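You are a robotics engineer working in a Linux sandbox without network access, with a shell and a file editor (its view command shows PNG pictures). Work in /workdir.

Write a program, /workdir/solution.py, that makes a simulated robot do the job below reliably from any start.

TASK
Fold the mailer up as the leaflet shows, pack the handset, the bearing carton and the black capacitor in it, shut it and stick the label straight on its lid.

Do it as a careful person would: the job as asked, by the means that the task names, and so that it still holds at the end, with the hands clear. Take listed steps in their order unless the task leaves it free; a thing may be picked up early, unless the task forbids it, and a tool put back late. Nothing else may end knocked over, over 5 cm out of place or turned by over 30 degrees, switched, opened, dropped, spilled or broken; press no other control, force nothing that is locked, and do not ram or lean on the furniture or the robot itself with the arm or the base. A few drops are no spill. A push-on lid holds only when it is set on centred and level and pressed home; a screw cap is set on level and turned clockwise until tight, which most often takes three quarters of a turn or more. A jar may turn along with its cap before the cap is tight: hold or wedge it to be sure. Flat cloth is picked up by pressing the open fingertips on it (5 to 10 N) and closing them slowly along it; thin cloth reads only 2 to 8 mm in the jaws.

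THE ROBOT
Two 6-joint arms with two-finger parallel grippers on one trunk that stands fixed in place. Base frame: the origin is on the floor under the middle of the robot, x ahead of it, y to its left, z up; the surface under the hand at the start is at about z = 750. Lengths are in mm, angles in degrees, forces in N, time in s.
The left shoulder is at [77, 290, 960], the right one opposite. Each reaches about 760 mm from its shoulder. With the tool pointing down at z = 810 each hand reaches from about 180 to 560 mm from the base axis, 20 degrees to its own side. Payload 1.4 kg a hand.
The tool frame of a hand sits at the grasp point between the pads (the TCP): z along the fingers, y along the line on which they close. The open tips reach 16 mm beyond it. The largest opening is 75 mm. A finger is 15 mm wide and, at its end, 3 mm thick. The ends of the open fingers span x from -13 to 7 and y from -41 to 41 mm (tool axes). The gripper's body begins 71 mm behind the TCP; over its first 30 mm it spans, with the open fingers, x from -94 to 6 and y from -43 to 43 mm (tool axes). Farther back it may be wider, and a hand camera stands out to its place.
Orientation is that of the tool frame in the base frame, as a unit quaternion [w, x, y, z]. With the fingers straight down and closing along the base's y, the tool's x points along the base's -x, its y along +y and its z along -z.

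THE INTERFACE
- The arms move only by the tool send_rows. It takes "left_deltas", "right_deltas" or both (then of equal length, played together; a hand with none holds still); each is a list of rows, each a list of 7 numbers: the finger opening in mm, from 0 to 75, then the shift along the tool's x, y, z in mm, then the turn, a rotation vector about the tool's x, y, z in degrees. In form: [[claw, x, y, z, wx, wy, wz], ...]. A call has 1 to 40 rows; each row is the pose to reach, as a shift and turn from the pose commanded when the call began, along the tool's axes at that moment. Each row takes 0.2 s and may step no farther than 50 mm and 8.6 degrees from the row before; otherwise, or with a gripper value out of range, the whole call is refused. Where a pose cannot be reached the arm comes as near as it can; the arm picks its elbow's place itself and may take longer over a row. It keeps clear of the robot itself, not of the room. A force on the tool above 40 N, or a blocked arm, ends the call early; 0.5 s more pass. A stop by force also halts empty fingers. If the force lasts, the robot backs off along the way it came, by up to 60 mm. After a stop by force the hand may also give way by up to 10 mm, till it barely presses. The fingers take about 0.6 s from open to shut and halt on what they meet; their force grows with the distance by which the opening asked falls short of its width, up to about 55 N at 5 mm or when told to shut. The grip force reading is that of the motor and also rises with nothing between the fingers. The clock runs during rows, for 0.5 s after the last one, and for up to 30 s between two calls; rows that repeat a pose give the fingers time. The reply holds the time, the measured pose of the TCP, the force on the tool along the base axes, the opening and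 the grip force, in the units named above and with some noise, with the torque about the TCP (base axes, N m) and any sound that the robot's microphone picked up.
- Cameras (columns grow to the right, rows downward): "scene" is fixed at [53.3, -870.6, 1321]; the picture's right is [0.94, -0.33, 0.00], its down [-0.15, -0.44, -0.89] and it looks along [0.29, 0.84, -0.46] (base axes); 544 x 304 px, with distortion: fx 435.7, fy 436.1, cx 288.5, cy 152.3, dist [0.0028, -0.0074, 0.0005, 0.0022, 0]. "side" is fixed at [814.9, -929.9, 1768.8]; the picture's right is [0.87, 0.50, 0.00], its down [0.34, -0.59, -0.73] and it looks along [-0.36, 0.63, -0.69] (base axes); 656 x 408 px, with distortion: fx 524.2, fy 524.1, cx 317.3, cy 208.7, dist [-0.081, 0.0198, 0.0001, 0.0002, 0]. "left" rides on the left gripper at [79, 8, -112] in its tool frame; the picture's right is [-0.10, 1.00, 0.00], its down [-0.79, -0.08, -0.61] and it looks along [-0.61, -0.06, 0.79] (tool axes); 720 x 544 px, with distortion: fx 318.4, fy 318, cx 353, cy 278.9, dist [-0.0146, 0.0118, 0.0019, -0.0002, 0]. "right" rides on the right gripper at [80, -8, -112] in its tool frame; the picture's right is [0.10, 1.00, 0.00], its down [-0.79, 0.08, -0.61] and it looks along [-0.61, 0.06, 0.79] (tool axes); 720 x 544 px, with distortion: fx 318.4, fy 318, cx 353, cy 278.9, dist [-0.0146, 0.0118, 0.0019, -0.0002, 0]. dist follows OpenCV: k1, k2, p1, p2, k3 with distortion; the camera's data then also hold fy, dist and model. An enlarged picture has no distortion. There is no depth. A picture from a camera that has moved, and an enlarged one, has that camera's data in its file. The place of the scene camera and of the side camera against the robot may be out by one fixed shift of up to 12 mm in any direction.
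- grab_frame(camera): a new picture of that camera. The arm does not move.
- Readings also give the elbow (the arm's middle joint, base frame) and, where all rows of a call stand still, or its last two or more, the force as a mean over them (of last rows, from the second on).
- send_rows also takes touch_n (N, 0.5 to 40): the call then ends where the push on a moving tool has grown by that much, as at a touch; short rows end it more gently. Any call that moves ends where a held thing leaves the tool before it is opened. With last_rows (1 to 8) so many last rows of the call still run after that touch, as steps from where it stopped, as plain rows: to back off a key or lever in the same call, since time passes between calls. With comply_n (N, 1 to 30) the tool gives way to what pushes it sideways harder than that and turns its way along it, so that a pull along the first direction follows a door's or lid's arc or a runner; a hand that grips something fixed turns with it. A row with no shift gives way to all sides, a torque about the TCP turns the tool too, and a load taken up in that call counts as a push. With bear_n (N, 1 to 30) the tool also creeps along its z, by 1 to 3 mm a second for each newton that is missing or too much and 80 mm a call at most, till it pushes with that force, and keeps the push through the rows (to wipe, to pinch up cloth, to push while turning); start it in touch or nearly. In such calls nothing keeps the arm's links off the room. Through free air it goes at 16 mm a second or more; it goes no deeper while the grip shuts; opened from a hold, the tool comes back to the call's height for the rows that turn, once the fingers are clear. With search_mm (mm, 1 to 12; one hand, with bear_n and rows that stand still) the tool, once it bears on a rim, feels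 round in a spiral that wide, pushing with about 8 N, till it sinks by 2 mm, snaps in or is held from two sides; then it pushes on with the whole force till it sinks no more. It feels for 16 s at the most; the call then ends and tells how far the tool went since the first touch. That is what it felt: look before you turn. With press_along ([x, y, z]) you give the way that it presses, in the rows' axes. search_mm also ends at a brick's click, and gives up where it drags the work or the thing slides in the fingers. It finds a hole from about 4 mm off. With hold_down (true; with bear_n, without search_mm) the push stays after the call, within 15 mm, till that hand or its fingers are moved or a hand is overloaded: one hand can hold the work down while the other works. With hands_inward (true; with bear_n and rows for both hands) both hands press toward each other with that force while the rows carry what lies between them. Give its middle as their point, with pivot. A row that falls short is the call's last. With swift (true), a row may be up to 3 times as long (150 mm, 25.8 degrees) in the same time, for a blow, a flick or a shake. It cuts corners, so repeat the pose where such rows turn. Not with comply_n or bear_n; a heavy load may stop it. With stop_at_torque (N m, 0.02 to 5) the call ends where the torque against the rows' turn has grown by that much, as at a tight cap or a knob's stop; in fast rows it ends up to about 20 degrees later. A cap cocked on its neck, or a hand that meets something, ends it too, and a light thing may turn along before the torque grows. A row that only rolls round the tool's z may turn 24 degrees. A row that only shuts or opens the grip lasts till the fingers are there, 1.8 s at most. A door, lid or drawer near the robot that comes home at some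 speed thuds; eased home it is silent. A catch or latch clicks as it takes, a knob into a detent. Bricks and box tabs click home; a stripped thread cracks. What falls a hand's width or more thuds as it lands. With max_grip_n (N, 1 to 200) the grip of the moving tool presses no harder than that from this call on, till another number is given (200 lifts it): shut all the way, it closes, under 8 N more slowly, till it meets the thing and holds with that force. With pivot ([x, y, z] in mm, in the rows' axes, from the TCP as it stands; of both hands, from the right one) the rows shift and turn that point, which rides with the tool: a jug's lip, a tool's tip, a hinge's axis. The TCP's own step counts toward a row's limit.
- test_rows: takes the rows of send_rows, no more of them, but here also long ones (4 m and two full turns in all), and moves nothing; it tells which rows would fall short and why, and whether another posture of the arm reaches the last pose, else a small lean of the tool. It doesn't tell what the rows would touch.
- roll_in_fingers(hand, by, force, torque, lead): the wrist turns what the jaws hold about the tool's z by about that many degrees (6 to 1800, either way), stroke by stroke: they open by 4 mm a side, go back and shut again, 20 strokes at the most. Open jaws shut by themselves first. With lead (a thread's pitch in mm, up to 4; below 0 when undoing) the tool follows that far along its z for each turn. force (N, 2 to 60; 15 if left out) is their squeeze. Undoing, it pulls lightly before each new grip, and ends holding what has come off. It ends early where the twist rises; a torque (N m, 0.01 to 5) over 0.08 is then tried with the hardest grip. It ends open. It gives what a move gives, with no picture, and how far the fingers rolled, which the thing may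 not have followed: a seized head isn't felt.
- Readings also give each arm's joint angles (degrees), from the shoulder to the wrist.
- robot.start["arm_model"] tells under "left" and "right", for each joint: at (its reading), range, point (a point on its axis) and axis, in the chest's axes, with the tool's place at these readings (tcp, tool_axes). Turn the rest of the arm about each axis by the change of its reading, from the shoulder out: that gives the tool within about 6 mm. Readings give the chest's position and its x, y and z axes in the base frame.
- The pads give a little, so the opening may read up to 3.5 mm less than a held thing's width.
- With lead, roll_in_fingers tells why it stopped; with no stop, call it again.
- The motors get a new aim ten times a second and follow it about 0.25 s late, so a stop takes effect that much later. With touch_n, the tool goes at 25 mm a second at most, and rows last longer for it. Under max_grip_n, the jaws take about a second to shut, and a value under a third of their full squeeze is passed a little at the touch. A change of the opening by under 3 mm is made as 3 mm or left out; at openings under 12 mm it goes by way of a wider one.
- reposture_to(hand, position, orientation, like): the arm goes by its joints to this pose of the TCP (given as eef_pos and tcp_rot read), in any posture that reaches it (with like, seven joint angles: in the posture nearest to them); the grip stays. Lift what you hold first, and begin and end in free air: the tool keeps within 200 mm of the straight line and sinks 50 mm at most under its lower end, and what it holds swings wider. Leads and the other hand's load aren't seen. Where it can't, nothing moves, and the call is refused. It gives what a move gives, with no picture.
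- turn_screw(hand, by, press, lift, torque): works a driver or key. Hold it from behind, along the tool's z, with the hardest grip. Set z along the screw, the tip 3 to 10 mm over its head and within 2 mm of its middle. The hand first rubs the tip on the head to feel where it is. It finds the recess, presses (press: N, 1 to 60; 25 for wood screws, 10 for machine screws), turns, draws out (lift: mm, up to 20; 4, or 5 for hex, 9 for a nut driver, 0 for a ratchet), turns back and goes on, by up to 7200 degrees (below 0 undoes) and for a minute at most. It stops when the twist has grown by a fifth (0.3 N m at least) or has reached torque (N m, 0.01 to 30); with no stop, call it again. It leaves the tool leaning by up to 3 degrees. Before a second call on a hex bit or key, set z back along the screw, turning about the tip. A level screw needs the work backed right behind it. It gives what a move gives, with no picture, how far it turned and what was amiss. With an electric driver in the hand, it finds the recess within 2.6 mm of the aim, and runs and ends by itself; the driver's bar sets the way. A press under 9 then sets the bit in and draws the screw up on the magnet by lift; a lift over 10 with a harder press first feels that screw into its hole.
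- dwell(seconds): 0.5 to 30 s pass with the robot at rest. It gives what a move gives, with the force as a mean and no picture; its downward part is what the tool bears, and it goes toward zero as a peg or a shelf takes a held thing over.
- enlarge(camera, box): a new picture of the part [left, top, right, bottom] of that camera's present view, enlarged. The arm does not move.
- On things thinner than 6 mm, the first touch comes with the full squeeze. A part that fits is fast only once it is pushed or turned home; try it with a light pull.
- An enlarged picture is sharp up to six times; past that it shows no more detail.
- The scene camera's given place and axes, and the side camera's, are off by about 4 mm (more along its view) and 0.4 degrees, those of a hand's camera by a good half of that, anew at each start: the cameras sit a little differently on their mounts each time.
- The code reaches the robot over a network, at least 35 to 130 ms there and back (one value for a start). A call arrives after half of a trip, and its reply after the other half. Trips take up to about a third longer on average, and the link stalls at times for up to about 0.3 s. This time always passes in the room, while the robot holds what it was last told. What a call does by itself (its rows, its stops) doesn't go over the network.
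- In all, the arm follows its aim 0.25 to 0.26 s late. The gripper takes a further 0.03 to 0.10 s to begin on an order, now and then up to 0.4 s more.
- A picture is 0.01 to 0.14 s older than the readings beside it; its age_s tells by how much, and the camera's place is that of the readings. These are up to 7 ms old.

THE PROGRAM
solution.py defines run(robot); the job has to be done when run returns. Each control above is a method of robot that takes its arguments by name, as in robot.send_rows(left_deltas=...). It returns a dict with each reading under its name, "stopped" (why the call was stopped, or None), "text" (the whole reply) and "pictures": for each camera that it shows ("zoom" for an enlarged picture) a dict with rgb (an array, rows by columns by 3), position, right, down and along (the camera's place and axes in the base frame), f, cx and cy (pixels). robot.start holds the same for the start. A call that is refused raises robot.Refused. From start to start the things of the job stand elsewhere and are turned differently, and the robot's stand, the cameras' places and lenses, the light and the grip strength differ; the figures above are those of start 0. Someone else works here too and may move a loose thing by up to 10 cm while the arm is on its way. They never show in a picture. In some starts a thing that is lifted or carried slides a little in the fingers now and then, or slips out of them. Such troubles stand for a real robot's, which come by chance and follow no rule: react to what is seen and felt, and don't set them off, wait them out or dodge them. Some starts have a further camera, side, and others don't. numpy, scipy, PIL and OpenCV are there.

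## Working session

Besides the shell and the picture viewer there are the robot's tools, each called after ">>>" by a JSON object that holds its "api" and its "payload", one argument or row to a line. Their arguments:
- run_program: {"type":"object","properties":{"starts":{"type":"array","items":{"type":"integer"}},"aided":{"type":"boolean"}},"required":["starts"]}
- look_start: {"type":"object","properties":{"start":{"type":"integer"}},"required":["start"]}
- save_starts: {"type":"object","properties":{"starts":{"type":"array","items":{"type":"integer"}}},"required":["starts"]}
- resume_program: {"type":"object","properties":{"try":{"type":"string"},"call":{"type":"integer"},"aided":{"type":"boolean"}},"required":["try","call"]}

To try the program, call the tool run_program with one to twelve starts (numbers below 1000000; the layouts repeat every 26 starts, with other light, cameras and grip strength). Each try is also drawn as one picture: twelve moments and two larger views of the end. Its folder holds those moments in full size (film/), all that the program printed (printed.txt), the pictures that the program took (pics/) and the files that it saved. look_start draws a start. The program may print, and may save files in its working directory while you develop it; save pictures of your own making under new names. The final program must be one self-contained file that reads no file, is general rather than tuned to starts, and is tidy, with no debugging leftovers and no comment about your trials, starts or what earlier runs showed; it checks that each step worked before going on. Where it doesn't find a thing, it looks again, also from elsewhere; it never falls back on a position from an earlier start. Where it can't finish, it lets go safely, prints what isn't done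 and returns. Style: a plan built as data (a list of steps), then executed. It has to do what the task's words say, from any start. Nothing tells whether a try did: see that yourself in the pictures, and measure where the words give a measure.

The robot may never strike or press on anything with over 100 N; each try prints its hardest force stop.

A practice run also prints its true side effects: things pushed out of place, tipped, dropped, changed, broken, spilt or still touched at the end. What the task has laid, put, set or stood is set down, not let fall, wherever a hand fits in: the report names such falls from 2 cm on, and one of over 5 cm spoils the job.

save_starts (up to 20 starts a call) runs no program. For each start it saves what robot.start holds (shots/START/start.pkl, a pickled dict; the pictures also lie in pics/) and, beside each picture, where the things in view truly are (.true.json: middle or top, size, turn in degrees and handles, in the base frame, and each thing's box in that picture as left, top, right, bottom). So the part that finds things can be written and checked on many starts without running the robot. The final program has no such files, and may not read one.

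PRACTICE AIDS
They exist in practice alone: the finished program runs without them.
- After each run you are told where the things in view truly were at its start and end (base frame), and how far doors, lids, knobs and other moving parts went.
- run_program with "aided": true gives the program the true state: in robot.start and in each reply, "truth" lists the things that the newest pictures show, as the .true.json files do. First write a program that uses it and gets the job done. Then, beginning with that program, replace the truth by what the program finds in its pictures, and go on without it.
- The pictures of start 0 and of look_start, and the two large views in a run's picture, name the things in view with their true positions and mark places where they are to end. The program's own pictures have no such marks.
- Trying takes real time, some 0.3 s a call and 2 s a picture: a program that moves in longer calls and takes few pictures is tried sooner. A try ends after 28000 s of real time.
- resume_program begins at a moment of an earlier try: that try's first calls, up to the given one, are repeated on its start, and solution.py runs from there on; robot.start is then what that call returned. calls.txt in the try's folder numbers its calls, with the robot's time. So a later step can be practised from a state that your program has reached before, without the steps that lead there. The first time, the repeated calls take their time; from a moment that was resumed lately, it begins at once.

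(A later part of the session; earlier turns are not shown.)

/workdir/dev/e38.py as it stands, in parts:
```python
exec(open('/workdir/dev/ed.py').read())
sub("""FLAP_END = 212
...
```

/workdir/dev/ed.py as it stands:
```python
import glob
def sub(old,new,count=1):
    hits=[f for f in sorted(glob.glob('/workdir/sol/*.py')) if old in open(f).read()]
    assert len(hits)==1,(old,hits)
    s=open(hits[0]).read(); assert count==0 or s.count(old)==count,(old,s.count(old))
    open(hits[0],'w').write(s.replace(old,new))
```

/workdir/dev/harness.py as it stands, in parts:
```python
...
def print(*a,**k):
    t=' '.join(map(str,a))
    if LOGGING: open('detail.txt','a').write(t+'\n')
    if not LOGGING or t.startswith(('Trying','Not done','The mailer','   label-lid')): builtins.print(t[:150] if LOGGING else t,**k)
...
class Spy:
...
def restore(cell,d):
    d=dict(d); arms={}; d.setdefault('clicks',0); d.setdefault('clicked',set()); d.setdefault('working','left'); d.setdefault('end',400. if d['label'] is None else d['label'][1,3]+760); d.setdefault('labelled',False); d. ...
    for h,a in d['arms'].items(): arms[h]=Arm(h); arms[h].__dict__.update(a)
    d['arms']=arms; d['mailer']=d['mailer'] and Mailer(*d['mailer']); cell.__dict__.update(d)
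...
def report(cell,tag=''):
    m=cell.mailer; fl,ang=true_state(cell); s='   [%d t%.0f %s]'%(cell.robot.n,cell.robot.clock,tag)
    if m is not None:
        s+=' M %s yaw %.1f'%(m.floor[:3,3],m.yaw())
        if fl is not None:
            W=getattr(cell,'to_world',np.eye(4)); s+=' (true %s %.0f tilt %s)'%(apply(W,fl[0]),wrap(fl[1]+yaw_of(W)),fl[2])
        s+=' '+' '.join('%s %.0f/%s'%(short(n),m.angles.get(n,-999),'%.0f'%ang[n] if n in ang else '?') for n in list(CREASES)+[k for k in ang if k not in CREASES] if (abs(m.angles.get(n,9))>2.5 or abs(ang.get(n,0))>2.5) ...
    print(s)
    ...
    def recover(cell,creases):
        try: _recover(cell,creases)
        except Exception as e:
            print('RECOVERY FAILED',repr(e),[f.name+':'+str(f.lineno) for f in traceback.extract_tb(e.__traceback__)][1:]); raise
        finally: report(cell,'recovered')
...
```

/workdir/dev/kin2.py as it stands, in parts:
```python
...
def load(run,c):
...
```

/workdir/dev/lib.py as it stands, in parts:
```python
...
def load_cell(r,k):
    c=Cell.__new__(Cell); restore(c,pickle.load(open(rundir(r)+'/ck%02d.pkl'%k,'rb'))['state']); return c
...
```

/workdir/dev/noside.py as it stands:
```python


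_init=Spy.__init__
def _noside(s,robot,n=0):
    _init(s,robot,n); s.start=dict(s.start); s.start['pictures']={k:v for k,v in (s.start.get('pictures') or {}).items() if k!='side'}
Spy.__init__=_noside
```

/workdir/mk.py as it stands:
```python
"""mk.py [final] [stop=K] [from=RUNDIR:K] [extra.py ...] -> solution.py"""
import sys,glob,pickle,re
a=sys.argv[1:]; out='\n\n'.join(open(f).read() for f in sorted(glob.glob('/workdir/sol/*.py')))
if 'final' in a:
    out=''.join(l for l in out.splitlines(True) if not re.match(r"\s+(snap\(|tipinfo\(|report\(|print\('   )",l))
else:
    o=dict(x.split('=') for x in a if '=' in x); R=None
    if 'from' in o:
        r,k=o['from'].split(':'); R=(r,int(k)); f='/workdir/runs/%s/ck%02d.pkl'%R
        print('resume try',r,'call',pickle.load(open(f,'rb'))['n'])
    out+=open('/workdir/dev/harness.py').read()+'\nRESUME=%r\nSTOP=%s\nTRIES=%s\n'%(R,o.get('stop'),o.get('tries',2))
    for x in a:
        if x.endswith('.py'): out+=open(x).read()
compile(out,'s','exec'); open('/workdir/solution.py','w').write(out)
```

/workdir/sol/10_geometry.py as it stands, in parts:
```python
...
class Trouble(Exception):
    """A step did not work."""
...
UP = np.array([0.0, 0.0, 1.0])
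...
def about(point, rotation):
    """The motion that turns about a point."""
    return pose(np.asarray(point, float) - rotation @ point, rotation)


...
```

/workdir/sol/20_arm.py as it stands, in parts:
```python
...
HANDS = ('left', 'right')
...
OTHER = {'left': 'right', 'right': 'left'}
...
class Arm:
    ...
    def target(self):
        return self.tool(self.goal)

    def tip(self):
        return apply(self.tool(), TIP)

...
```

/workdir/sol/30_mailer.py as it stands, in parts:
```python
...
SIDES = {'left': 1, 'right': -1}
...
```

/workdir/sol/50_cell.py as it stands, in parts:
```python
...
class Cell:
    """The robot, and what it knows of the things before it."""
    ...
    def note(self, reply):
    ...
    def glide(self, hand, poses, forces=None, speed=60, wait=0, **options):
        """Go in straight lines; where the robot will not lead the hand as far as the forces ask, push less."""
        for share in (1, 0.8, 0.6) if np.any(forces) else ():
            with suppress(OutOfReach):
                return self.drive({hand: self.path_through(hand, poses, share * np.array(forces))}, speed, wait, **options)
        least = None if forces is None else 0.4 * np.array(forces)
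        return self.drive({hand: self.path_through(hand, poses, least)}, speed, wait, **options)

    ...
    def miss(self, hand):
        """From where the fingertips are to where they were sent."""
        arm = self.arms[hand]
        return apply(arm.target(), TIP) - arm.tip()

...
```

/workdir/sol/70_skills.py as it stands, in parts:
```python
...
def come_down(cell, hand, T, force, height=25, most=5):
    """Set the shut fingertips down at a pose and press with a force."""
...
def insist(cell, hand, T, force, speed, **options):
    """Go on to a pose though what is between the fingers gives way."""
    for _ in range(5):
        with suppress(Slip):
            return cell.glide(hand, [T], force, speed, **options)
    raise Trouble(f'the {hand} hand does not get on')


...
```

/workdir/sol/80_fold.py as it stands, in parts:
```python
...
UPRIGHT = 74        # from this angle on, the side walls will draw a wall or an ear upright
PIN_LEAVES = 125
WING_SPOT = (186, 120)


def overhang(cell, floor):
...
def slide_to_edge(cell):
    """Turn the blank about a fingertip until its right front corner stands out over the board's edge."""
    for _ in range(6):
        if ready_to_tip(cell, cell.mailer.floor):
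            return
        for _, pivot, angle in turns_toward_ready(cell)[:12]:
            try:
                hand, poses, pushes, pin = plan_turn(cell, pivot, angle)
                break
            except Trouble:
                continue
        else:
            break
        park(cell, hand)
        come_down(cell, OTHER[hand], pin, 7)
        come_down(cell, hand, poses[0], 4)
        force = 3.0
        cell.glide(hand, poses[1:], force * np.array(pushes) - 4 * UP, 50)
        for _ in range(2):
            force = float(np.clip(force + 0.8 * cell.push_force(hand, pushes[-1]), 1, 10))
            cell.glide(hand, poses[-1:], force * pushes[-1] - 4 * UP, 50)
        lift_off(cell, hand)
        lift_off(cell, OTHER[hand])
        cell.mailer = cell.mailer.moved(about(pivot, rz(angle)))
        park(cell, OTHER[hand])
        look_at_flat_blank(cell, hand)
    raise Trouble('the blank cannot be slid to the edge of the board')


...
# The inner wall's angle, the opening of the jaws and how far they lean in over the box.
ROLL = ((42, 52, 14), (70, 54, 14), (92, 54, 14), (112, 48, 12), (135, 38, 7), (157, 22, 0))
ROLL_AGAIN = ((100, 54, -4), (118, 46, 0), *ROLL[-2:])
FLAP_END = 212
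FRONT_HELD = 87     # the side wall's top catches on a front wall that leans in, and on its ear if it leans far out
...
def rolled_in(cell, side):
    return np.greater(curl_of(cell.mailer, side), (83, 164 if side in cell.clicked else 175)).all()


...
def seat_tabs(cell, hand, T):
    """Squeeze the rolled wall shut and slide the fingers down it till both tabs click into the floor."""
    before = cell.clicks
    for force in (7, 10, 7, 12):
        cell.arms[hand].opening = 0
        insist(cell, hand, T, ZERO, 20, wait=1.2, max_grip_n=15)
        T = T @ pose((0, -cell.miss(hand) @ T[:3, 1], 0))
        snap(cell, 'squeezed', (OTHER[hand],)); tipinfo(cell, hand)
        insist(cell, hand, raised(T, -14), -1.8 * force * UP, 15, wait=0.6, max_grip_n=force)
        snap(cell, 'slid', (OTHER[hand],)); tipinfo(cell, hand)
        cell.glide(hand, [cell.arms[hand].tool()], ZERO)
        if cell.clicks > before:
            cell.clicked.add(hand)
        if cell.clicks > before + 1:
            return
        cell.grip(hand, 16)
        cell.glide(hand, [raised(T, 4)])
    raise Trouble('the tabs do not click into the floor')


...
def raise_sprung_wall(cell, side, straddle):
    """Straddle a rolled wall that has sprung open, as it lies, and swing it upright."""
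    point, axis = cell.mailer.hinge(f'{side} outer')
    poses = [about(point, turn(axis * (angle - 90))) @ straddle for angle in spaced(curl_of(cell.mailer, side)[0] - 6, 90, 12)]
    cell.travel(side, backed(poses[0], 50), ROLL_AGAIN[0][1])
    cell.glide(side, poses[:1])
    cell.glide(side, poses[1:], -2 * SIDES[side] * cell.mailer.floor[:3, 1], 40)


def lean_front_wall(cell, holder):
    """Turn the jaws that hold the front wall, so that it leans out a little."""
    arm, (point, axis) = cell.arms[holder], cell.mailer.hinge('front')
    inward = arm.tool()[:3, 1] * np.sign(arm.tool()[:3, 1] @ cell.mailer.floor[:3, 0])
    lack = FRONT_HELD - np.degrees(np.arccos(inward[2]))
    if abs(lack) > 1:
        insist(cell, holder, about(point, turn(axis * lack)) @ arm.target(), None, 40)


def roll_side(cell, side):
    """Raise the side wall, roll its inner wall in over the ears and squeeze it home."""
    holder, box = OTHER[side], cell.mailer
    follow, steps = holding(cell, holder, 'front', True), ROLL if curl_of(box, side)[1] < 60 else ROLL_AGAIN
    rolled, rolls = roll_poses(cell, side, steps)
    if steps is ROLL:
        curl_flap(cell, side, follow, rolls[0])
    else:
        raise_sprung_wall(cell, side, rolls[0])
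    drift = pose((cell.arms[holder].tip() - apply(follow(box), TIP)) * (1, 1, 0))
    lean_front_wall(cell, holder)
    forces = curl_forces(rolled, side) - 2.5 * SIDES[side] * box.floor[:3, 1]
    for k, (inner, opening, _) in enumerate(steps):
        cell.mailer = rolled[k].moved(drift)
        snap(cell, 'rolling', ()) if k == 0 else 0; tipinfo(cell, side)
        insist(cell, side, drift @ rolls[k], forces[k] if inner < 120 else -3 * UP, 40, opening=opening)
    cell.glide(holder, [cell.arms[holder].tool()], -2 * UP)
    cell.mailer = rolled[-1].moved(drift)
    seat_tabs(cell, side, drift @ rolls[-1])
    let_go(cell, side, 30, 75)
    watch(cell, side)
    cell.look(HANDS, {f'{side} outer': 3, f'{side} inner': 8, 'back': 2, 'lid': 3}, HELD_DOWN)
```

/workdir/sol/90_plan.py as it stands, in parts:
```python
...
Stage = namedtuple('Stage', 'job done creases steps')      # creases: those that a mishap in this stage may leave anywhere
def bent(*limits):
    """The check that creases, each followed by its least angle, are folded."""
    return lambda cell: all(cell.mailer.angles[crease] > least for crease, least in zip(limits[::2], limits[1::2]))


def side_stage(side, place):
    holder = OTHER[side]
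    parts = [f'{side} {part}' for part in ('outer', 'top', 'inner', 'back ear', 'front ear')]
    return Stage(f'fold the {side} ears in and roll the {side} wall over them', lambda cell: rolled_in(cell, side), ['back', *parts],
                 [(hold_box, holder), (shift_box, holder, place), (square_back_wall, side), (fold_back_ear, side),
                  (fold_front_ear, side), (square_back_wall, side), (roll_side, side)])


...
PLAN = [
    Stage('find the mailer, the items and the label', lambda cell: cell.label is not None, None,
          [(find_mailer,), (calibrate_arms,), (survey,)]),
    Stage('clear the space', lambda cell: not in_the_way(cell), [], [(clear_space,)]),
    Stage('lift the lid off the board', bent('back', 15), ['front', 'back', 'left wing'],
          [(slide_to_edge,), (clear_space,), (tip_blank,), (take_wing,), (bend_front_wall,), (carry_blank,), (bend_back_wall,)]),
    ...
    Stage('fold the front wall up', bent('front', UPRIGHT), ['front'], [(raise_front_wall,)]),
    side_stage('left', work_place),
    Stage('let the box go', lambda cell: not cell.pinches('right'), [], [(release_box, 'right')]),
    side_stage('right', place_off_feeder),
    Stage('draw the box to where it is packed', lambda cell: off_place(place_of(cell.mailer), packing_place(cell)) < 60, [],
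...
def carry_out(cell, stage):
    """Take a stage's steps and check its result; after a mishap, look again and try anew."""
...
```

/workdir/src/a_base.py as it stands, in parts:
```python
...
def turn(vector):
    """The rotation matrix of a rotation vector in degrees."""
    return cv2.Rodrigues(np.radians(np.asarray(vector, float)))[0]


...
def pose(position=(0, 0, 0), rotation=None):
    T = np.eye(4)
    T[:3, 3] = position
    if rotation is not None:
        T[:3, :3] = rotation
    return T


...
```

```bash
cd /workdir; ls -ld --time-style=full-iso runs/10[12]_start* | awk '{print $7,$9}' | cut -c1-8,19-; for s in 300 386; do grep FAILED runs/102_start$s/detail.txt | sed -n 2p; done; grep -h -A3 "FAILED" runs/102_start309/detail.txt | cut -c1-200; python3 - <<'E'
import glob,re
for f in sorted(glob.glob('runs/102*/detail.txt')):
    L=open(f).read().split('\n')
    print(f.split('/')[1],'real',sum(int(x) for x in re.findall(r'real (\d+) cpu',' '.join(L))))
    for i,l in enumerate(L):
        if 'rolling]' in l:
            g=lambda l:[float(x) for x in re.findall(r'-?\d+\.\d*',l)]
            rows=[g(x) for x in L[i+1:i+7] if 'tip(m)' in x]
            nxt=[x for x in L[i:i+30] if 'squeezed] M' in x or 'slid] M' in x]
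            s='L' if rows[0][1]>0 else 'R'
            k=lambda n,x:(re.search(' '+n+r' \S+/(\S+)',x) or [0,'?'])[1]
            print('  ',s,re.search(r'tilt \d',l)[0],'f',k('front',l),' '.join('(y%.0f z%.0f my%.0f mz%.0f w%.0f)'%(abs(r[1]),r[2],abs(r[4]),r[5],r[9]) for r in rows[2:5]),'margin %.1f'%(abs(rows[2][1])+rows[2][9]*.485-86.8),' '.join('T%s f%s b%s'%(k(s+'T',x),k('front',x),k('back',x)) for x in nxt[:2]),len(nxt))
E
```

```text
13:00:25 runs/101_start300
13:29:21 runs/102_start300
13:39:30 runs/102_start306
13:43:10 runs/102_start309
13:37:59 runs/102_start323
13:36:41 runs/102_start366
13:38:17 runs/102_start368
13:37:36 runs/102_start374
13:38:59 runs/102_start382
13:36:31 runs/102_start383
13:32:07 runs/102_start386
FAILED Trouble('the right hand has no room for its work') ['fold_back_ear:2100', 'fold_over:1676', 'sweep:1651', 'sweep_poses:1612', 'choose:1009']
FAILED Trouble('the tabs do not click into the floor') ['roll_side:2267', 'seat_tabs:2192']
FAILED Trouble('the mailer is not where it should be') ['slide_to_edge:1834', 'look_at_flat_blank:1806', 'look:1241']
   [101 ] l tip(m) [  9.2 409.4 185.8] miss [0.2 0.7 1.4] F [ 1.  -0.2  0.6] w 0.0
   [101 ] r tip(m) [-64.1 -46.6 143.5] miss [-1.4  1.   0.1] F [ 1.3  2.7 -0.8] w 0.0
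   [104 t103 fail] M [405.9  -3.  762.8] yaw 12.0 (true [441.9 -62.6 763. ] 59 tilt 0) 
--
FAILED Trouble('the mailer is not where it should be') ['slide_to_edge:1834', 'look_at_flat_blank:1806', 'look:1241']
   [188 ] l tip(m) [ 32.8 391.2 184.5] miss [ 0.5 -1.1  2. ] F [ 0.5 -0.2 -0.3] w 0.0
   [188 ] r tip(m) [-77.  -49.6 136.7] miss [0.4 0.5 1.1] F [-0.3 -0.8 -1.5] w 0.0
   [191 t184 fail] M [378.6  11.9 762.9] yaw 12.0 (true [411.9 -55.5 763. ] 41 tilt 0) 
102_start300 real 1212
   L tilt 0 f 88 (y63 z78 my12 mz0 w55) (y63 z56 my7 mz7 w55) (y66 z44 my1 mz8 w48) margin 3.3 T74 f87 b86 T88 f87 b87 2
   R tilt 2 f 90 (y62 z78 my14 mz0 w52) (y63 z73 my7 mz-10 w52) (y64 z71 my3 mz-20 w48) margin 0.6 T96 f87 b? T101 f87 b? 8
102_start306 real 2200
   L tilt 0 f 87 (y63 z77 my13 mz1 w52) (y64 z57 my6 mz7 w52) (y67 z41 my0 mz10 w48) margin 1.2 T72 f87 b85 T88 f87 b87 2
   R tilt 0 f 88 (y63 z75 my13 mz3 w55) (y64 z55 my7 mz8 w55) (y67 z41 my1 mz10 w48) margin 2.5 T72 f87 b? T88 f87 b? 2
102_start309 real 2276
   L tilt 0 f 87 (y64 z77 my12 mz1 w52) (y63 z57 my7 mz7 w52) (y67 z41 my1 mz11 w48) margin 2.5 T73 f86 b? T88 f86 b87 2
   R tilt 0 f 88 (y66 z75 my9 mz3 w55) (y66 z54 my4 mz10 w55) (y66 z43 my1 mz8 w48) margin 6.0 T74 f87 b? T88 f87 b? 2
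102_start323 real 2157
   L tilt 0 f 88 (y63 z75 my13 mz3 w55) (y64 z56 my7 mz8 w55) (y68 z41 my0 mz10 w48) margin 2.6 T73 f87 b86 T88 f87 b87 2
   R tilt 0 f 88 (y64 z76 my12 mz2 w52) (y62 z58 my8 mz5 w52) (y68 z40 my0 mz11 w48) margin 2.6 T72 f87 b? T88 f87 b? 2
102_start366 real 2101
   L tilt 0 f 87 (y63 z76 my13 mz2 w55) (y64 z56 my7 mz8 w55) (y68 z41 my0 mz11 w48) margin 3.0 T72 f86 b86 T88 f86 b87 2
   R tilt 1 f 89 (y62 z78 my13 mz-0 w55) (y62 z58 my8 mz5 w55) (y67 z40 my1 mz11 w48) margin 2.0 T72 f87 b? T89 f87 b? 2
102_start368 real 2178
   L tilt 0 f 87 (y63 z77 my12 mz1 w55) (y63 z57 my8 mz6 w55) (y68 z41 my0 mz10 w48) margin 2.7 T73 f86 b86 T88 f86 b87 2
   R tilt 2 f 90 (y63 z77 my13 mz1 w55) (y64 z56 my6 mz8 w55) (y67 z41 my1 mz10 w48) margin 2.7 T72 f88 b? T88 f87 b? 2
102_start374 real 2153
   L tilt 0 f 87 (y63 z78 my13 mz-0 w55) (y63 z57 my7 mz7 w55) (y67 z41 my0 mz10 w48) margin 2.6 T73 f86 b86 T88 f86 b87 2
   R tilt 1 f 89 (y64 z74 my12 mz4 w55) (y65 z55 my6 mz8 w55) (y68 z41 my0 mz11 w48) margin 3.7 T72 f87 b? T88 f87 b? 2
102_start382 real 2219
   L tilt 0 f 87 (y62 z79 my14 mz-0 w52) (y64 z56 my6 mz7 w55) (y67 z41 my1 mz10 w48) margin 0.1 T72 f87 b? T88 f86 b87 2
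   R tilt 0 f 88 (y64 z75 my12 mz3 w55) (y65 z56 my5 mz8 w55) (y66 z42 my2 mz9 w48) margin 3.6 T72 f87 b? T88 f86 b? 2
102_start383 real 2058
   L tilt 0 f 87 (y63 z77 my13 mz1 w52) (y64 z55 my6 mz9 w52) (y66 z43 my1 mz8 w48) margin 1.4 T72 f86 b86 T88 f86 b87 2
   R tilt 1 f 89 (y64 z74 my12 mz4 w55) (y63 z56 my7 mz7 w55) (y66 z41 my1 mz10 w48) margin 3.6 T72 f88 b? T88 f87 b? 2
102_start386 real 1286
   L tilt 0 f 88 (y62 z77 my13 mz1 w55) (y64 z55 my7 mz8 w55) (y66 z42 my2 mz9 w48) margin 2.1 T73 f87 b86 T88 f87 b87 2
   R tilt 2 f 90 (y62 z77 my14 mz2 w54) (y61 z73 my9 mz-9 w54) (y64 z70 my3 mz-18 w48) margin 1.1 T98 f88 b? T101 f88 b? 8
```

```bash
cd /workdir; sed -n '/== 4 /,/== 5 /p' runs/102_start309/detail.txt | cut -c1-170 | head -30; python3 - <<'E'
exec(open('dev/lib.py').read())
c=load_cell('102_start309',4); log=pickle.load(open('runs/102_start309/log.pkl','rb'))
for n,r in log:
    if 60<n<95 or 150<n<182:
        c.note(r); print(n,' '.join('%s %s F%s'%(h[0],c.arms[h].tip()-(0,0,762),c.arms[h].force) for h in HANDS))
E
```

```text
== 4 slide_to_edge  (call 67)
   MOVED 87 mailer [460. -66. 763.] -> [448. -65. 763.] yaw -31.0 tilt 0
FAILED Trouble('the mailer is not where it should be') ['slide_to_edge:1834', 'look_at_flat_blank:1806', 'look:1241']
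   [101 ] l tip(m) [  9.2 409.4 185.8] miss [0.2 0.7 1.4] F [ 1.  -0.2  0.6] w 0.0
   [101 ] r tip(m) [-64.1 -46.6 143.5] miss [-1.4  1.   0.1] F [ 1.3  2.7 -0.8] w 0.0
   [104 t103 fail] M [405.9  -3.  762.8] yaw 12.0 (true [441.9 -62.6 763. ] 59 tilt 0) 
Trying to lift the lid off the board: the mailer is not where it should be
   [118 t110 recovered] M [441.6 -64.  762.7] yaw 58.3 (true [441.9 -62.6 763. ] 59 tilt 0) 
== 4 slide_to_edge  (call 118)
   MOVED 140 mailer [448. -65. 763.] -> [418. -59. 763.] yaw -49.0 tilt 0
FAILED Trouble('the mailer is not where it should be') ['slide_to_edge:1834', 'look_at_flat_blank:1806', 'look:1241']
   [188 ] l tip(m) [ 32.8 391.2 184.5] miss [ 0.5 -1.1  2. ] F [ 0.5 -0.2 -0.3] w 0.0
   [188 ] r tip(m) [-77.  -49.6 136.7] miss [0.4 0.5 1.1] F [-0.3 -0.8 -1.5] w 0.0
   [191 t184 fail] M [378.6  11.9 762.9] yaw 12.0 (true [411.9 -55.5 763. ] 41 tilt 0) 
Trying to lift the lid off the board: the mailer is not where it should be
   [205 t191 recovered] M [412.5 -56.8 762.7] yaw 41.0 (true [411.9 -55.5 763. ] 41 tilt 0) 
== 4 slide_to_edge  (call 205)
   MOVED 259 mailer [418. -59. 763.] -> [381.   4. 763.] yaw -75.0 tilt 0
   MOVED 291 mailer [379.  11. 763.] -> [345.   5. 763.] yaw -93.0 tilt 0
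   [305 t292 real 165 cpu 9] M [331.2   7.6 762.9] yaw -6.6 (true [332.2   7.8 763. ] -7 tilt 0) 
== 5 clear_space  (call 305)
61 l [330.1 400.4 186.4] F[-0.8 -1.3 -0.8] r [ 401.  -300.   164.4] F[-3.6  0.   0.3]
64 l [330.2 400.5 186.4] F[-0.5 -1.6 -0.4] r [ 331.1 -231.6  165.7] F[2.8 1.  1.3]
67 l [330.3 400.5 186.5] F[-1.7 -1.3 -1.7] r [ 328.6 -399.1  188.4] F[1.7 0.6 0.4]
69 l [330.5 400.6 186.6] F[-1.5 -1.   0.3] r [ 328.5 -399.2  188.3] F[ 1.8 -0.2  0.6]
71 l [492.1  15.7  32.6] F[-3.5  1.   0.2] r [ 328.4 -399.2  188.2] F[ 2.3 -0.3  0. ]
75 l [491.   15.3  11.7] F[ 0.1 -0.3  1.5] r [ 328.4 -399.2  188.2] F[ 1.  -0.5  0.2]
77 l [488.6  17.    4.5] F[-2.4  2.3  7.7] r [ 328.3 -399.2  188.2] F[ 2.3 -0.8  0.1]
79 l [488.6  16.9   4.7] F[-2.4  1.5  7.9] r [656.6 -82.5  34.6] F[ 1.8  0.3 -0.8]
81 l [488.6  16.9   4.7] F[-2.7  1.4  8.3] r [654.8 -84.4  10.4] F[ 4.5  1.9 -0.2]
83 l [488.6  16.9   4.7] F[-3.   2.2  8.5] r [652.9 -86.8   3.6] F[1.7 1.1 1.3]
85 l [488.7  16.9   4.6] F[-2.9  0.8  8.1] r [652.8 -85.6   1. ] F[-4.3 -2.7  4.9]
87 l [486.5  14.    4.6] F[-1.7  2.1  8.8] r [ 509.1 -179.2    3.2] F[4.7 0.7 2.8]
89 l [486.5  14.    4.6] F[-2.7  2.9  8.3] r [ 503.5 -179.8    2.4] F[ 2.2 -0.5  3.5]
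91 l [486.5  14.    4.6] F[-2.4  1.2  8.2] r [ 503.4 -179.6    2.4] F[ 3.5 -0.5  3.3]
93 l [486.5  14.    4.6] F[-2.1  2.   9. ] r [ 501.3 -180.4   26.8] F[ 0.5 -0.4 -1. ]
152 l [330.3 399.6 187.9] F[ 1.4 -0.2  0.5] r [366.3 -51.3 152. ] F[-0.9 -0.6 -2.4]
156 l [330.1 399.5 187.8] F[0.6 0.9 1.1] r [ 329.3 -399.1  188.5] F[ 2.9 -0.8  0.8]
158 l [526.2  42.7  33.9] F[ 1.3 -0.4  0.4] r [ 329.1 -399.2  188.4] F[ 2.2 -0.4  1.3]
162 l [525.6  43.4  13. ] F[0.5 0.4 1.5] r [ 329.  -399.2  188.3] F[ 2.1 -0.4  1.1]
164 l [522.6  43.3   7.1] F[-7.   2.1  0. ] r [ 329.  -399.2  188.3] F[ 1.3 -1.5  0.7]
166 l [522.6  43.9   4.8] F[ 1.7 -0.2 10. ] r [ 328.9 -399.2  188.3] F[ 1.5 -0.3 -0.2]
168 l [522.6  43.8   4.8] F[1.  1.5 9.7] r [ 446.8 -225.9   28.2] F[-0.8 -0.4  1.1]
170 l [522.6  43.8   4.8] F[1.9 0.2 8.8] r [ 446.3 -226.     7.3] F[ 0.2 -0.3  1.7]
172 l [522.7  43.8   4.8] F[ 1.4 -0.3  8.7] r [ 444.4 -226.7    1.4] F[-0.8  1.1  6.1]
174 l [522.7  43.8   4.8] F[ 1.9 -1.   9.1] r [ 322.3 -137.8    2. ] F[1.9 2.4 0.2]
176 l [522.6  43.7   4.8] F[ 0.6 -0.1  9. ] r [ 322.3 -139.     1.9] F[2.2 1.6 2.5]
178 l [522.7  43.7   4.8] F[1.5 0.7 8.7] r [ 321.8 -138.8    2. ] F[1.4 0.6 2.1]
180 l [522.6  43.8   4.8] F[2.4 0.8 9. ] r [ 320.8 -144.5   27.6] F[ 1.  -0.2 -1.5]
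```

```bash
cd /workdir; grep -c "FAILED.*slide_to_edge" runs/0{77,80,81}*/detail.txt runs/102*/detail.txt | grep -v ":0"; python3 - <<'E'
exec(open('dev/lib.py').read())
import re
for f in sorted(glob.glob('runs/102*/detail.txt')):
    t=open(f).read(); a=int(re.search(r'== 4 slide_to_edge  \(call (\d+)',t)[1]); b=int(re.search(r'== 5 clear_space  \(call (\d+)',t)[1])
    r=f.split('/')[1]; c=load_cell(r,4); log=pickle.load(open('runs/%s/log.pkl'%r,'rb')); out=[]
    last={h:c.arms[h].tip() for h in HANDS}
    for n,x in log:
        if a<n<=b:
            c.note(x)
            for h in HANDS:
                p=c.arms[h].tip(); d=np.linalg.norm(p-last[h])
                if p[2]<772 and last[h][2]<772 and d>15: out.append('%s d%.0f z%.1f>%.1f Fz%.1f'%(h[0],d,last[h][2]-762,p[2]-762,c.arms[h].force[2]))
                last[h]=p
    print(r,' | '.join(out))
E
```

```text
runs/077_start12/detail.txt:1
runs/077_start23/detail.txt:3
runs/077_start7/detail.txt:3
runs/102_start309/detail.txt:2
102_start300 r d83 z2.0>2.9 Fz4.5
102_start306 r d122 z1.6>2.3 Fz6.4 | r d73 z1.9>1.8 Fz4.2
102_start309 r d172 z1.0>3.2 Fz2.8 | r d150 z0.1>3.5 Fz2.9 | r d151 z1.4>2.0 Fz0.2 | r d102 z0.9>3.1 Fz2.2 | r d136 z1.2>1.7 Fz0.8 | r d95 z0.6>1.1 Fz1.0 | r d17 z1.1>0.9 Fz4.2
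102_start323 r d68 z2.3>3.9 Fz2.3
102_start366 r d84 z1.4>2.1 Fz4.5
102_start368 r d85 z1.6>2.0 Fz4.6
102_start374 r d215 z2.5>3.0 Fz6.1
102_start382 r d72 z3.1>3.9 Fz4.2
102_start383 r d65 z1.9>3.0 Fz5.1
102_start386 r d85 z0.5>1.2 Fz2.2
```

```bash
cd /workdir; sed -n '/== 22 hold_box left (call 731/,$p' runs/102_start386/detail.txt | sed 's/ M \[.*tilt \([0-9]\))/ tilt \1/; s/LFE.*LI [0-9]*\/[0-9?]*//' | cut -c1-170 | head -34
```

```text
== 22 hold_box left (call 731)
   [744 t696 real 18 cpu 0] tilt 0 front 95/89 back 86/88 lid 9/?  RFE 82/87 RBE 58/? RO 51/? RT 19/? RI 70/32
== 23 shift_box left place_off_feeder (call 744)
   MOVED 750 mailer [435.  57. 763.] -> [435.  71. 763.] yaw -91.0 tilt 0
   [757 t707 real 32 cpu 0] tilt 0 front 95/90 back 88/88 lid 7/?  RFE 82/87 RBE 58/? RO 51/? RT 19/? RI 70/32
== 24 square_back_wall right (call 757)
== 25 fold_back_ear right (call 757)
FAILED Trouble('the right hand has no room for its work') ['fold_back_ear:2100', 'fold_over:1676', 'sweep:1651', 'sweep_poses:1612', 'choose:1009']
   [757 ] l tip(m) [-54.1  33.3  32.3] miss [2.3 2.7 4. ] F [-0.2 -1.3 13.1] w 1.5
   [757 ] r tip(m) [ -12.9 -111.3  171.1] miss [ 1. -0. -2.] F [-4.2 -1.5 -1.2] w 30.0
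   [760 t707 fail] tilt 0 front 95/90 back 88/88 lid 7/?  RFE 82/87 RBE 58/? RO 51/? RT 19/? RI 70/32
Trying to fold the right ears in and roll the right wall over them: the right hand has no room for its work
   [778 t719 recovered] tilt 0 front 95/? back 88/? lid 7/7  RFE 97/87 RBE 42/? RO 50/51 RT 8/59 RI 81/32
== 22 hold_box left (call 778)
   [791 t730 real 18 cpu 0] tilt 0 front 90/90 back 88/88 lid 7/?  RFE 97/87 RBE 42/? RO 50/? RT 8/? RI 81/32
== 23 shift_box left place_off_feeder (call 791)
== 24 square_back_wall right (call 791)
== 25 fold_back_ear right (call 791)
FAILED Trouble('the right hand has no room for its work') ['fold_back_ear:2100', 'fold_over:1676', 'sweep:1651', 'sweep_poses:1612', 'choose:1009']
   [791 ] l tip(m) [-56.9  29.6  34.2] miss [ 1.2 -0.4  2.2] F [-1.9  2.3 17.1] w 1.7
   [791 ] r tip(m) [ -17.5 -119.4  168.8] miss [-1.1  0.1  1.3] F [ 1.2  1.4 -0.7] w 30.0
   [794 t730 fail] tilt 0 front 90/90 back 88/88 lid 7/?  RFE 97/87 RBE 42/? RO 50/? RT 8/? RI 81/32
Trying to fold the right ears in and roll the right wall over them: the right hand has no room for its work
   [812 t742 recovered] tilt 0 front 90/? back 88/? lid 7/7  RFE 97/87 RBE 38/? RO 50/51 RT 10/59 RI 80/32
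== 22 hold_box left (call 812)
   [825 t753 real 18 cpu 0] tilt 0 front 88/90 back 88/88 lid 7/?  RFE 97/87 RBE 38/? RO 50/? RT 10/? RI 80/32
== 23 shift_box left place_off_feeder (call 825)
== 24 square_back_wall right (call 825)
== 25 fold_back_ear right (call 825)
FAILED Trouble('the right hand has no room for its work') ['fold_back_ear:2100', 'fold_over:1676', 'sweep:1651', 'sweep_poses:1612', 'choose:1009']
   [825 ] l tip(m) [-55.9  30.8  32.5] miss [ 1.2 -1.9  3.9] F [-0.8  1.5 16.6] w 1.5
   [825 ] r tip(m) [ -14.5 -117.8  172.5] miss [-1.6 -0.9 -2.6] F [ 0.9 -0.6 -1. ] w 30.0
   [828 t753 fail] tilt 0 front 88/90 back 88/88 lid 7/?  RFE 97/87 RBE 38/? RO 50/? RT 10/? RI 80/32
Trying to fold the right ears in and roll the right wall over them: the right hand has no room for its work
```

```bash
cd /workdir; cat > dev/e39.py <<'E'
exec(open('/workdir/dev/ed.py').read())
sub("ROLL = ((42, 52, 14), (70, 54, 14), (92, 54, 14), (112, 48, 12),","ROLL = ((42, 64, 14), (70, 64, 14), (92, 64, 14), (112, 50, 12),")
sub('''    """Turn the jaws that hold the front wall, so that it leans out a little."""
''','''    """Turn the jaws that hold the front wall till it leans out a little, or stands square once a side wall holds it."""
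''')
sub("""    lack = FRONT_HELD - np.degrees(np.arccos(inward[2]))
    if abs(lack) > 1:
        insist(cell, holder, about(point, turn(axis * lack)) @ arm.target(), None, 40)
""","""    excess = np.degrees(np.arccos(inward[2])) - (89.5 if cell.clicked else FRONT_HELD)
    if excess > 1:
        insist(cell, holder, about(point, turn(-excess * axis)) @ arm.target(), None, 40)
""")
sub("""        T = T @ pose((0, -cell.miss(hand) @ T[:3, 1], 0))
""","""        if cell.arms[hand].width < 3:
            raise Trouble(f'the {hand} fingers miss the wall')
        T = T @ pose((0, -cell.miss(hand) @ T[:3, 1], 0))
""")
sub("""        come_down(cell, hand, poses[0], 4)
        force = 3.0
        cell.glide(hand, poses[1:], force * np.array(pushes) - 4 * UP, 50)
""","""        come_down(cell, hand, poses[0], SCRAPE_FORCE)
        force = 4.0
        cell.glide(hand, poses[1:], force * np.array(pushes) - SCRAPE_FORCE * UP, 50)
""")
sub("force * pushes[-1] - 4 * UP, 50)","force * pushes[-1] - SCRAPE_FORCE * UP, 50)")
sub("""WING_SPOT = (186, 120)
""","""WING_SPOT = (186, 120)
SCRAPE_FORCE = 6    # keeps a fingertip on the board while it pushes the blank's edge
""")
sub('''def side_stage(side, place):
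    holder = OTHER[side]
    parts = [f'{side} {part}' for part in ('outer', 'top', 'inner', 'back ear', 'front ear')]
    return Stage(f'fold the {side} ears in and roll the {side} wall over them', lambda cell: rolled_in(cell, side), ['back', *parts],
                 [(hold_box, holder), (shift_box, holder, place), (square_back_wall, side), (fold_back_ear, side),
                  (fold_front_ear, side), (square_back_wall, side), (roll_side, side)])
''','''def side_stages(side, place):
    holder, back_ear, front_ear = OTHER[side], f'{side} back ear', f'{side} front ear'
    return [Stage(f'fold the {side} ears in', bent(back_ear, UPRIGHT, front_ear, UPRIGHT), ['back', back_ear, front_ear],
                  [(hold_box, holder), (shift_box, holder, place), (square_back_wall, side), (fold_back_ear, side),
                   (fold_front_ear, side)]),
            Stage(f'roll the {side} wall over its ears', lambda cell: rolled_in(cell, side),
                  ['back', f'{side} outer', f'{side} top', f'{side} inner'],
                  [(hold_box, holder), (square_back_wall, side), (roll_side, side)])]
''')
sub("    side_stage('left', work_place),","    *side_stages('left', work_place),")
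sub("    side_stage('right', place_off_feeder),","    *side_stages('right', place_off_feeder),")
E
python3 dev/e39.py
cat > dev/s11.py <<'E'

def run(robot):
    global LOGGING
    LOGGING=True
    d=pickle.load(open('/workdir/runs/102_start300/v0663.pkl','rb'))['state']; d['fixed']=pickle.load(open('/workdir/runs/102_start300/ck28.pkl','rb'))['state']['fixed']
    cell=Cell.__new__(Cell); restore(cell,d); cell.robot=Spy(robot,663)
    stage=[s for s in PLAN if s.job.startswith('roll the right')][0]
    recover(cell,stage.creases); report(cell,'recovered')
    builtins.print(carry_out(cell,stage),cell.clicks); report(cell,'end')
E
python3 mk.py tries=3 dev/noside.py dev/s11.py; cp sol/*.py sol_bak_094/; sync
```

```text
(no output)
```

>>> {"api": "resume_program", "payload": {
  "try": "102_start300",
  "call": 663,
  "aided": true
}}

```text
start 300: the program ran to its end; ended at 905 s after 308 calls; force stops 0; side effects: post box front is still touched; picture: runs/103_start300/film.png
truly, at the start (base frame, mm): mailer middle [437.0, 10.0, 763.0], turned -90.0 degrees; handset middle [478.0, 259.0, 770.0], turned -87.0 degrees; mailer inside top [441.0, 10.0, 764.0], turned -90.0 degrees; bearing carton middle [455.0, 382.0, 770.0], turned 51.0 degrees; black capacitor middle [354.0, 382.0, 771.0], turned 125.0 degrees; label middle [477.0, -310.0, 837.0], turned -90.0 degrees; mailer right front ear middle [352.0, -98.0, 763.0], turned to -0.0 degrees (shut 90.0, open 0.0); mailer front wall middle [350.0, 10.0, 763.0], turned to 0.0 degrees (shut 90.0, open 0.0); mailer left front ear middle [352.0, 118.0, 763.0], turned to -0.0 degrees (shut 90.0, open 0.0); mailer left inner wall middle [437.0, 193.0, 763.0], turned to -0.0 degrees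 (shut 90.0, open 0.0); mailer left wall top middle [437.0, 160.0, 763.0], turned to -0.0 degrees (shut 90.0, open 0.0); mailer left outer wall middle [437.0, 127.0, 763.0], turned to 0.0 degrees (shut 90.0, open 0.0); mailer right outer wall middle [437.0, -107.0, 763.0], turned to 0.0 degrees (shut 90.0, open 0.0); mailer right wall top middle [437.0, -140.0, 763.0], turned to -0.0 degrees (shut 90.0, open 0.0); mailer right inner wall middle [437.0, -173.0, 763.0], turned to -0.0 degrees (shut 90.0, open 0.0); mailer left back ear middle [522.0, 118.0, 763.0], turned to 0.0 degrees (shut 90.0, open 0.0)
truly, at the end (base frame, mm): mailer middle [408.0, 74.0, 763.0], turned -88.0 degrees; handset middle [384.0, 299.0, 770.0], turned -60.0 degrees; mailer inside top [412.0, 74.0, 764.0], turned -88.0 degrees; bearing carton middle [455.0, 382.0, 770.0], turned 51.0 degrees; black capacitor middle [354.0, 382.0, 771.0], turned 125.0 degrees; label middle [477.0, -310.0, 837.0], turned -90.0 degrees; mailer front wall middle [352.0, 72.0, 794.0], turned to 89.6 degrees (shut 90.0, open 0.0); mailer left front ear middle [373.0, 156.0, 793.0], turned to 89.5 degrees (shut 90.0, open 0.0); mailer left inner wall middle [404.0, 155.0, 795.0], turned to 91.7 degrees (shut 90.0, open 0.0); mailer left outer wall middle [404.0, 160.0, 794.0], turned to 89.6 degrees (shut 90.0, open 0.0); mailer left wall top middle [404.0, 158.0, 825.0], turned to 87.7 degrees (shut 90.0, open 0.0); mailer left back ear middle [436.0, 159.0, 793.0], turned to 89.5 degrees (shut 90.0, open 0.0); mailer right lid wing middle [464.0, -25.0, 881.0], turned to -0.7 degrees (shut 90.0, open 0.0); mailer back wall middle [464.0, 76.0, 794.0], turned to 89.2 degrees (shut 90.0, open 0.0); mailer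 right wall top middle [411.0, -10.0, 825.0], turned to 88.3 degrees (shut 90.0, open 0.0); mailer right front ear middle [380.0, -11.0, 793.0], turned to 89.5 degrees (shut 90.0, open 0.0)
truly, parts that move: mailer right front ear turns from 90 (shut) to 0 (open) degrees: -0 at the start, -1 to 152.1 on the way, 89.5 at the end; mailer front wall turns from 90 (shut) to 0 (open) degrees: 0 at the start, -9.5 to 142.7 on the way, 89.6 at the end; mailer left front ear turns from 90 (shut) to 0 (open) degrees: -0 at the start, -5.7 to 154.2 on the way, 89.5 at the end; mailer left inner wall turns from 90 (shut) to 0 (open) degrees: -0 at the start, -0 to 106.2 on the way, 91.7 at the end; mailer left wall top turns from 90 (shut) to 0 (open) degrees: -0 at the start, -0 to 103.2 on the way, 87.7 at the end; mailer left outer wall turns from 90 (shut) to 0 (open) degrees: 0 at the start, -0.2 to 90.4 on the way, 89.6 at the end; mailer right outer wall turns from 90 (shut) to 0 (open) degrees: 0 at the start, 0 to 90.6 on the way, 89.6 at the end; mailer right wall top turns from 90 (shut) to 0 (open) degrees: -0 at the start, -0 to 101.1 on the way, 88.3 at the end
Trying to roll the right wall over its ears: stopped in row 11 (right hand): the held thing left the tool; the commanded pose is now the measured one
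Trying to roll the right wall over its ears: stopped in row 11 (right hand): the held thing left the tool; the commanded pose is now the measured one
Trying to roll the right wall over its ears: the right fingers miss the wall
Trying to roll the right wall over its ears: the right fingers miss the wall
True 4
```

```bash
cd /workdir; sed 's/ M \[.*tilt \([0-9]\))/ tilt \1/; s/LFE.*LI [0-9]*\/[0-9?]*//; s/lid [0-9/?]*//' runs/103_start300/detail.txt | cut -c1-150 | head -70
```

```text
   [685 t654 recovered] tilt 0 front 89/? back 87/?   RFE 88/88 RBE 91/? RO 51/52 RT 9/59 RI 79/33
   [706 t674 rolling] tilt 0 front 91/89 back 87/?   RFE 88/89 RBE 91/89 RO 90/87 RT 50/63 RI 50/34
   [706 ] r tip(m) [ -1.  -62.9  69.9] miss [ 0.9 -7.2 -3.8] F [-0.9 -2.6  0.7] w 54.0
   [708 ] r tip(m) [ -1.4 -67.6  66.2] miss [ 1.3 -2.8 -0.1] F [1.7 0.  6.2] w 54.0
   [710 ] r tip(m) [  0.6 -66.1  66.9] miss [ -0.7  -1.6 -14.8] F [-2.8  1.7 12.2] w 46.3
   [712 ] r tip(m) [  8.2 -70.8  69. ] miss [ -8.4   2.3 -30.4] F [-6.  -1.9 15.6] w 37.9
   [719 t683 squeezed] tilt 0 front 91/89 back 87/?   RFE 88/92 RBE 91/92 RO 90/90 RT 90/90 RI 90/36
   [719 ] r tip(m) [ 24.9 -84.4  68.2] miss [-25.1   1.1 -41. ] F [-2.  -3.9 10.3] w 3.4
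   [722 t690 slid] tilt 0 front 91/89 back 87/?   RFE 88/? RBE 91/93 RO 90/90 RT 90/95 RI 90/35
   [722 ] r tip(m) [ 37.2 -85.9  60.9] miss [-37.4   1.4 -47.6] F [-6.  -7.1 25.8] w 3.6
   TEXT 724 stopped in row 11 (right hand): the held thing left the tool; the commanded pose is now the measured one 
Trying to roll the right wall over its ears: stopped in row 11 (right hand): the held thing left the tool; the commanded pose is now the measured one
   [769 t728 rolling] tilt 0 front 90/89 back 86/?   RFE 88/89 RBE 91/91 RO 90/84 RT 50/65 RI 50/34
   [769 ] r tip(m) [ -0.9 -62.3  69.7] miss [ 0.9 -7.9 -3.6] F [-1.8 -2.4  0.6] w 54.0
   [771 ] r tip(m) [ -2.2 -64.   65.8] miss [ 2.3 -6.3  0.4] F [ 0.4 -0.6  3.2] w 54.0
   [773 ] r tip(m) [  7.5 -66.6  66.9] miss [ -7.6  -1.5 -14.8] F [-1.1  1.5  6.9] w 46.6
   [775 ] r tip(m) [  9.4 -68.3  68.1] miss [ -9.6  -0.7 -29.5] F [-3.5 -1.6 14.7] w 37.7
   [782 t738 squeezed] tilt 0 front 90/89 back 86/?   RFE 88/92 RBE 91/92 RO 90/90 RT 90/90 RI 90/36
   [782 ] r tip(m) [ 22.3 -81.6  67. ] miss [-22.5  -2.4 -39.9] F [-2.4 -2.8  9.2] w 3.4
   [785 t745 slid] tilt 0 front 90/89 back 86/?   RFE 88/? RBE 91/92 RO 90/90 RT 90/95 RI 90/35
   [785 ] r tip(m) [ 38.5 -82.8  60.2] miss [-38.7   0.2 -47. ] F [-4.2 -7.  25.6] w 3.6
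   TEXT 787 stopped in row 11 (right hand): the held thing left the tool; the commanded pose is now the measured one 
Trying to roll the right wall over its ears: stopped in row 11 (right hand): the held thing left the tool; the commanded pose is now the measured one
   [830 t782 rolling] tilt 0 front 91/90 back 86/?   RFE 88/89 RBE 91/91 RO 90/86 RT 50/63 RI 50/34
   [830 ] r tip(m) [ -1.6 -62.2  69.8] miss [ 1.8 -7.9 -3.8] F [-2.1 -3.3  0.9] w 54.0
   [832 ] r tip(m) [ -2.3 -66.4  65.9] miss [ 2.4 -4.   0.2] F [-1.1 -0.7  4.9] w 54.0
   [834 ] r tip(m) [  8.4 -65.3  67.8] miss [ -8.5  -2.7 -15.7] F [0.3 0.4 5.9] w 45.6
   [836 ] r tip(m) [ 11.1 -69.7  69.3] miss [-11.4   0.8 -30.6] F [-3.4 -2.5 14.4] w 37.9
   TEXT 842 stopped in row 10 (right hand): the held thing left the tool; the commanded pose is now the measured one 
Trying to roll the right wall over its ears: the right fingers miss the wall
   [887 t831 rolling] tilt 0 front 91/90 back 86/?   RFE 88/89 RBE 91/89 RO 90/83 RT 50/66 RI 50/38
   [887 ] r tip(m) [ -4.7 -67.   66.3] miss [ 4.6 -3.  -0.1] F [-2.  -3.4  0. ] w 54.0
   [889 ] r tip(m) [ -5.3 -71.4  64.1] miss [5.2 1.2 2. ] F [0.9 1.1 4.6] w 54.0
   [891 ] r tip(m) [ -4.1 -77.5  63.8] miss [  3.7   9.8 -11.6] F [-3.6 -2.3 10.3] w 46.3
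   [893 ] r tip(m) [ -3.7 -84.4  64.7] miss [  3.1  15.8 -26. ] F [-5.6 -3.5 18.6] w 38.4
   TEXT 899 stopped in row 8 (right hand): the held thing left the tool; the commanded pose is now the measured one 
Trying to roll the right wall over its ears: the right fingers miss the wall
   [944 t880 rolling] tilt 0 front 91/90 back 86/?   RFE 88/89 RBE 91/89 RO 90/88 RT 50/62 RI 50/37
   [944 ] r tip(m) [ -4.8 -62.8  66.4] miss [ 5.  -7.4 -0.3] F [-1.8 -3.1  0.4] w 54.0
   [946 ] r tip(m) [ -9.3 -65.8  54. ] miss [ 9.5 -4.3 12.1] F [0.3 0.  0.8] w 54.0
   [948 ] r tip(m) [-12.2 -70.5  38.5] miss [12.1  3.  13.7] F [1.2 1.4 0.9] w 46.1
   [950 ] r tip(m) [-13.2 -72.4  22.6] miss [13.   3.9 16. ] F [ 1.7  2.6 -0.1] w 38.2
   [957 t890 squeezed] tilt 0 front 91/89 back 86/?   RFE 88/90 RBE 91/90 RO 90/90 RT 90/78 RI 90/103
   [957 ] r tip(m) [ -9.7 -86.7  17.9] miss [9.5 3.5 9.2] F [ 0.8  0.9 -2. ] w 6.0
   SOUND 959 heard click, click
   [960 t896 slid] tilt 0 front 91/89 back 86/?   RFE 88/90 RBE 91/90 RO 90/90 RT 90/88 RI 90/92
   [960 ] r tip(m) [ -8.4 -87.4   8.1] miss [8.3 0.9 4.9] F [-2.4  0.7 14.5] w 6.5
   [971 t905 end] tilt 0 front 91/90 back 88/89   RFE 88/90 RBE 91/? RO 91/? RT 90/88 RI 91/?
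```

```bash
cd /workdir; cat > dev/e40.py <<'E'
exec(open('/workdir/dev/ed.py').read())
sub("ROLL_AGAIN = ((100, 54, -4), (118, 46, 0), *ROLL[-2:])","ROLL_AGAIN = ((122, 56, 4), *ROLL[-2:])")
sub("poses[1:], -2 * SIDES[side] * cell.mailer.floor[:3, 1], 40)","poses[1:], -2 * (SIDES[side] * cell.mailer.floor[:3, 1] + UP), 40)")
sub("""forces[k] if inner < 120 else -3 * UP, 40, opening=opening)
""","""forces[k] if inner < 120 else -3 * UP, 40, opening=opening)
        if cell.miss(side)[2] < -12:
            raise Trouble(f'the {side} hand is held up by something')
""")
E
python3 dev/e40.py; python3 mk.py tries=3 dev/noside.py dev/s11.py; cp sol/*.py sol_bak_094/; sync
```

```text
(no output)
```

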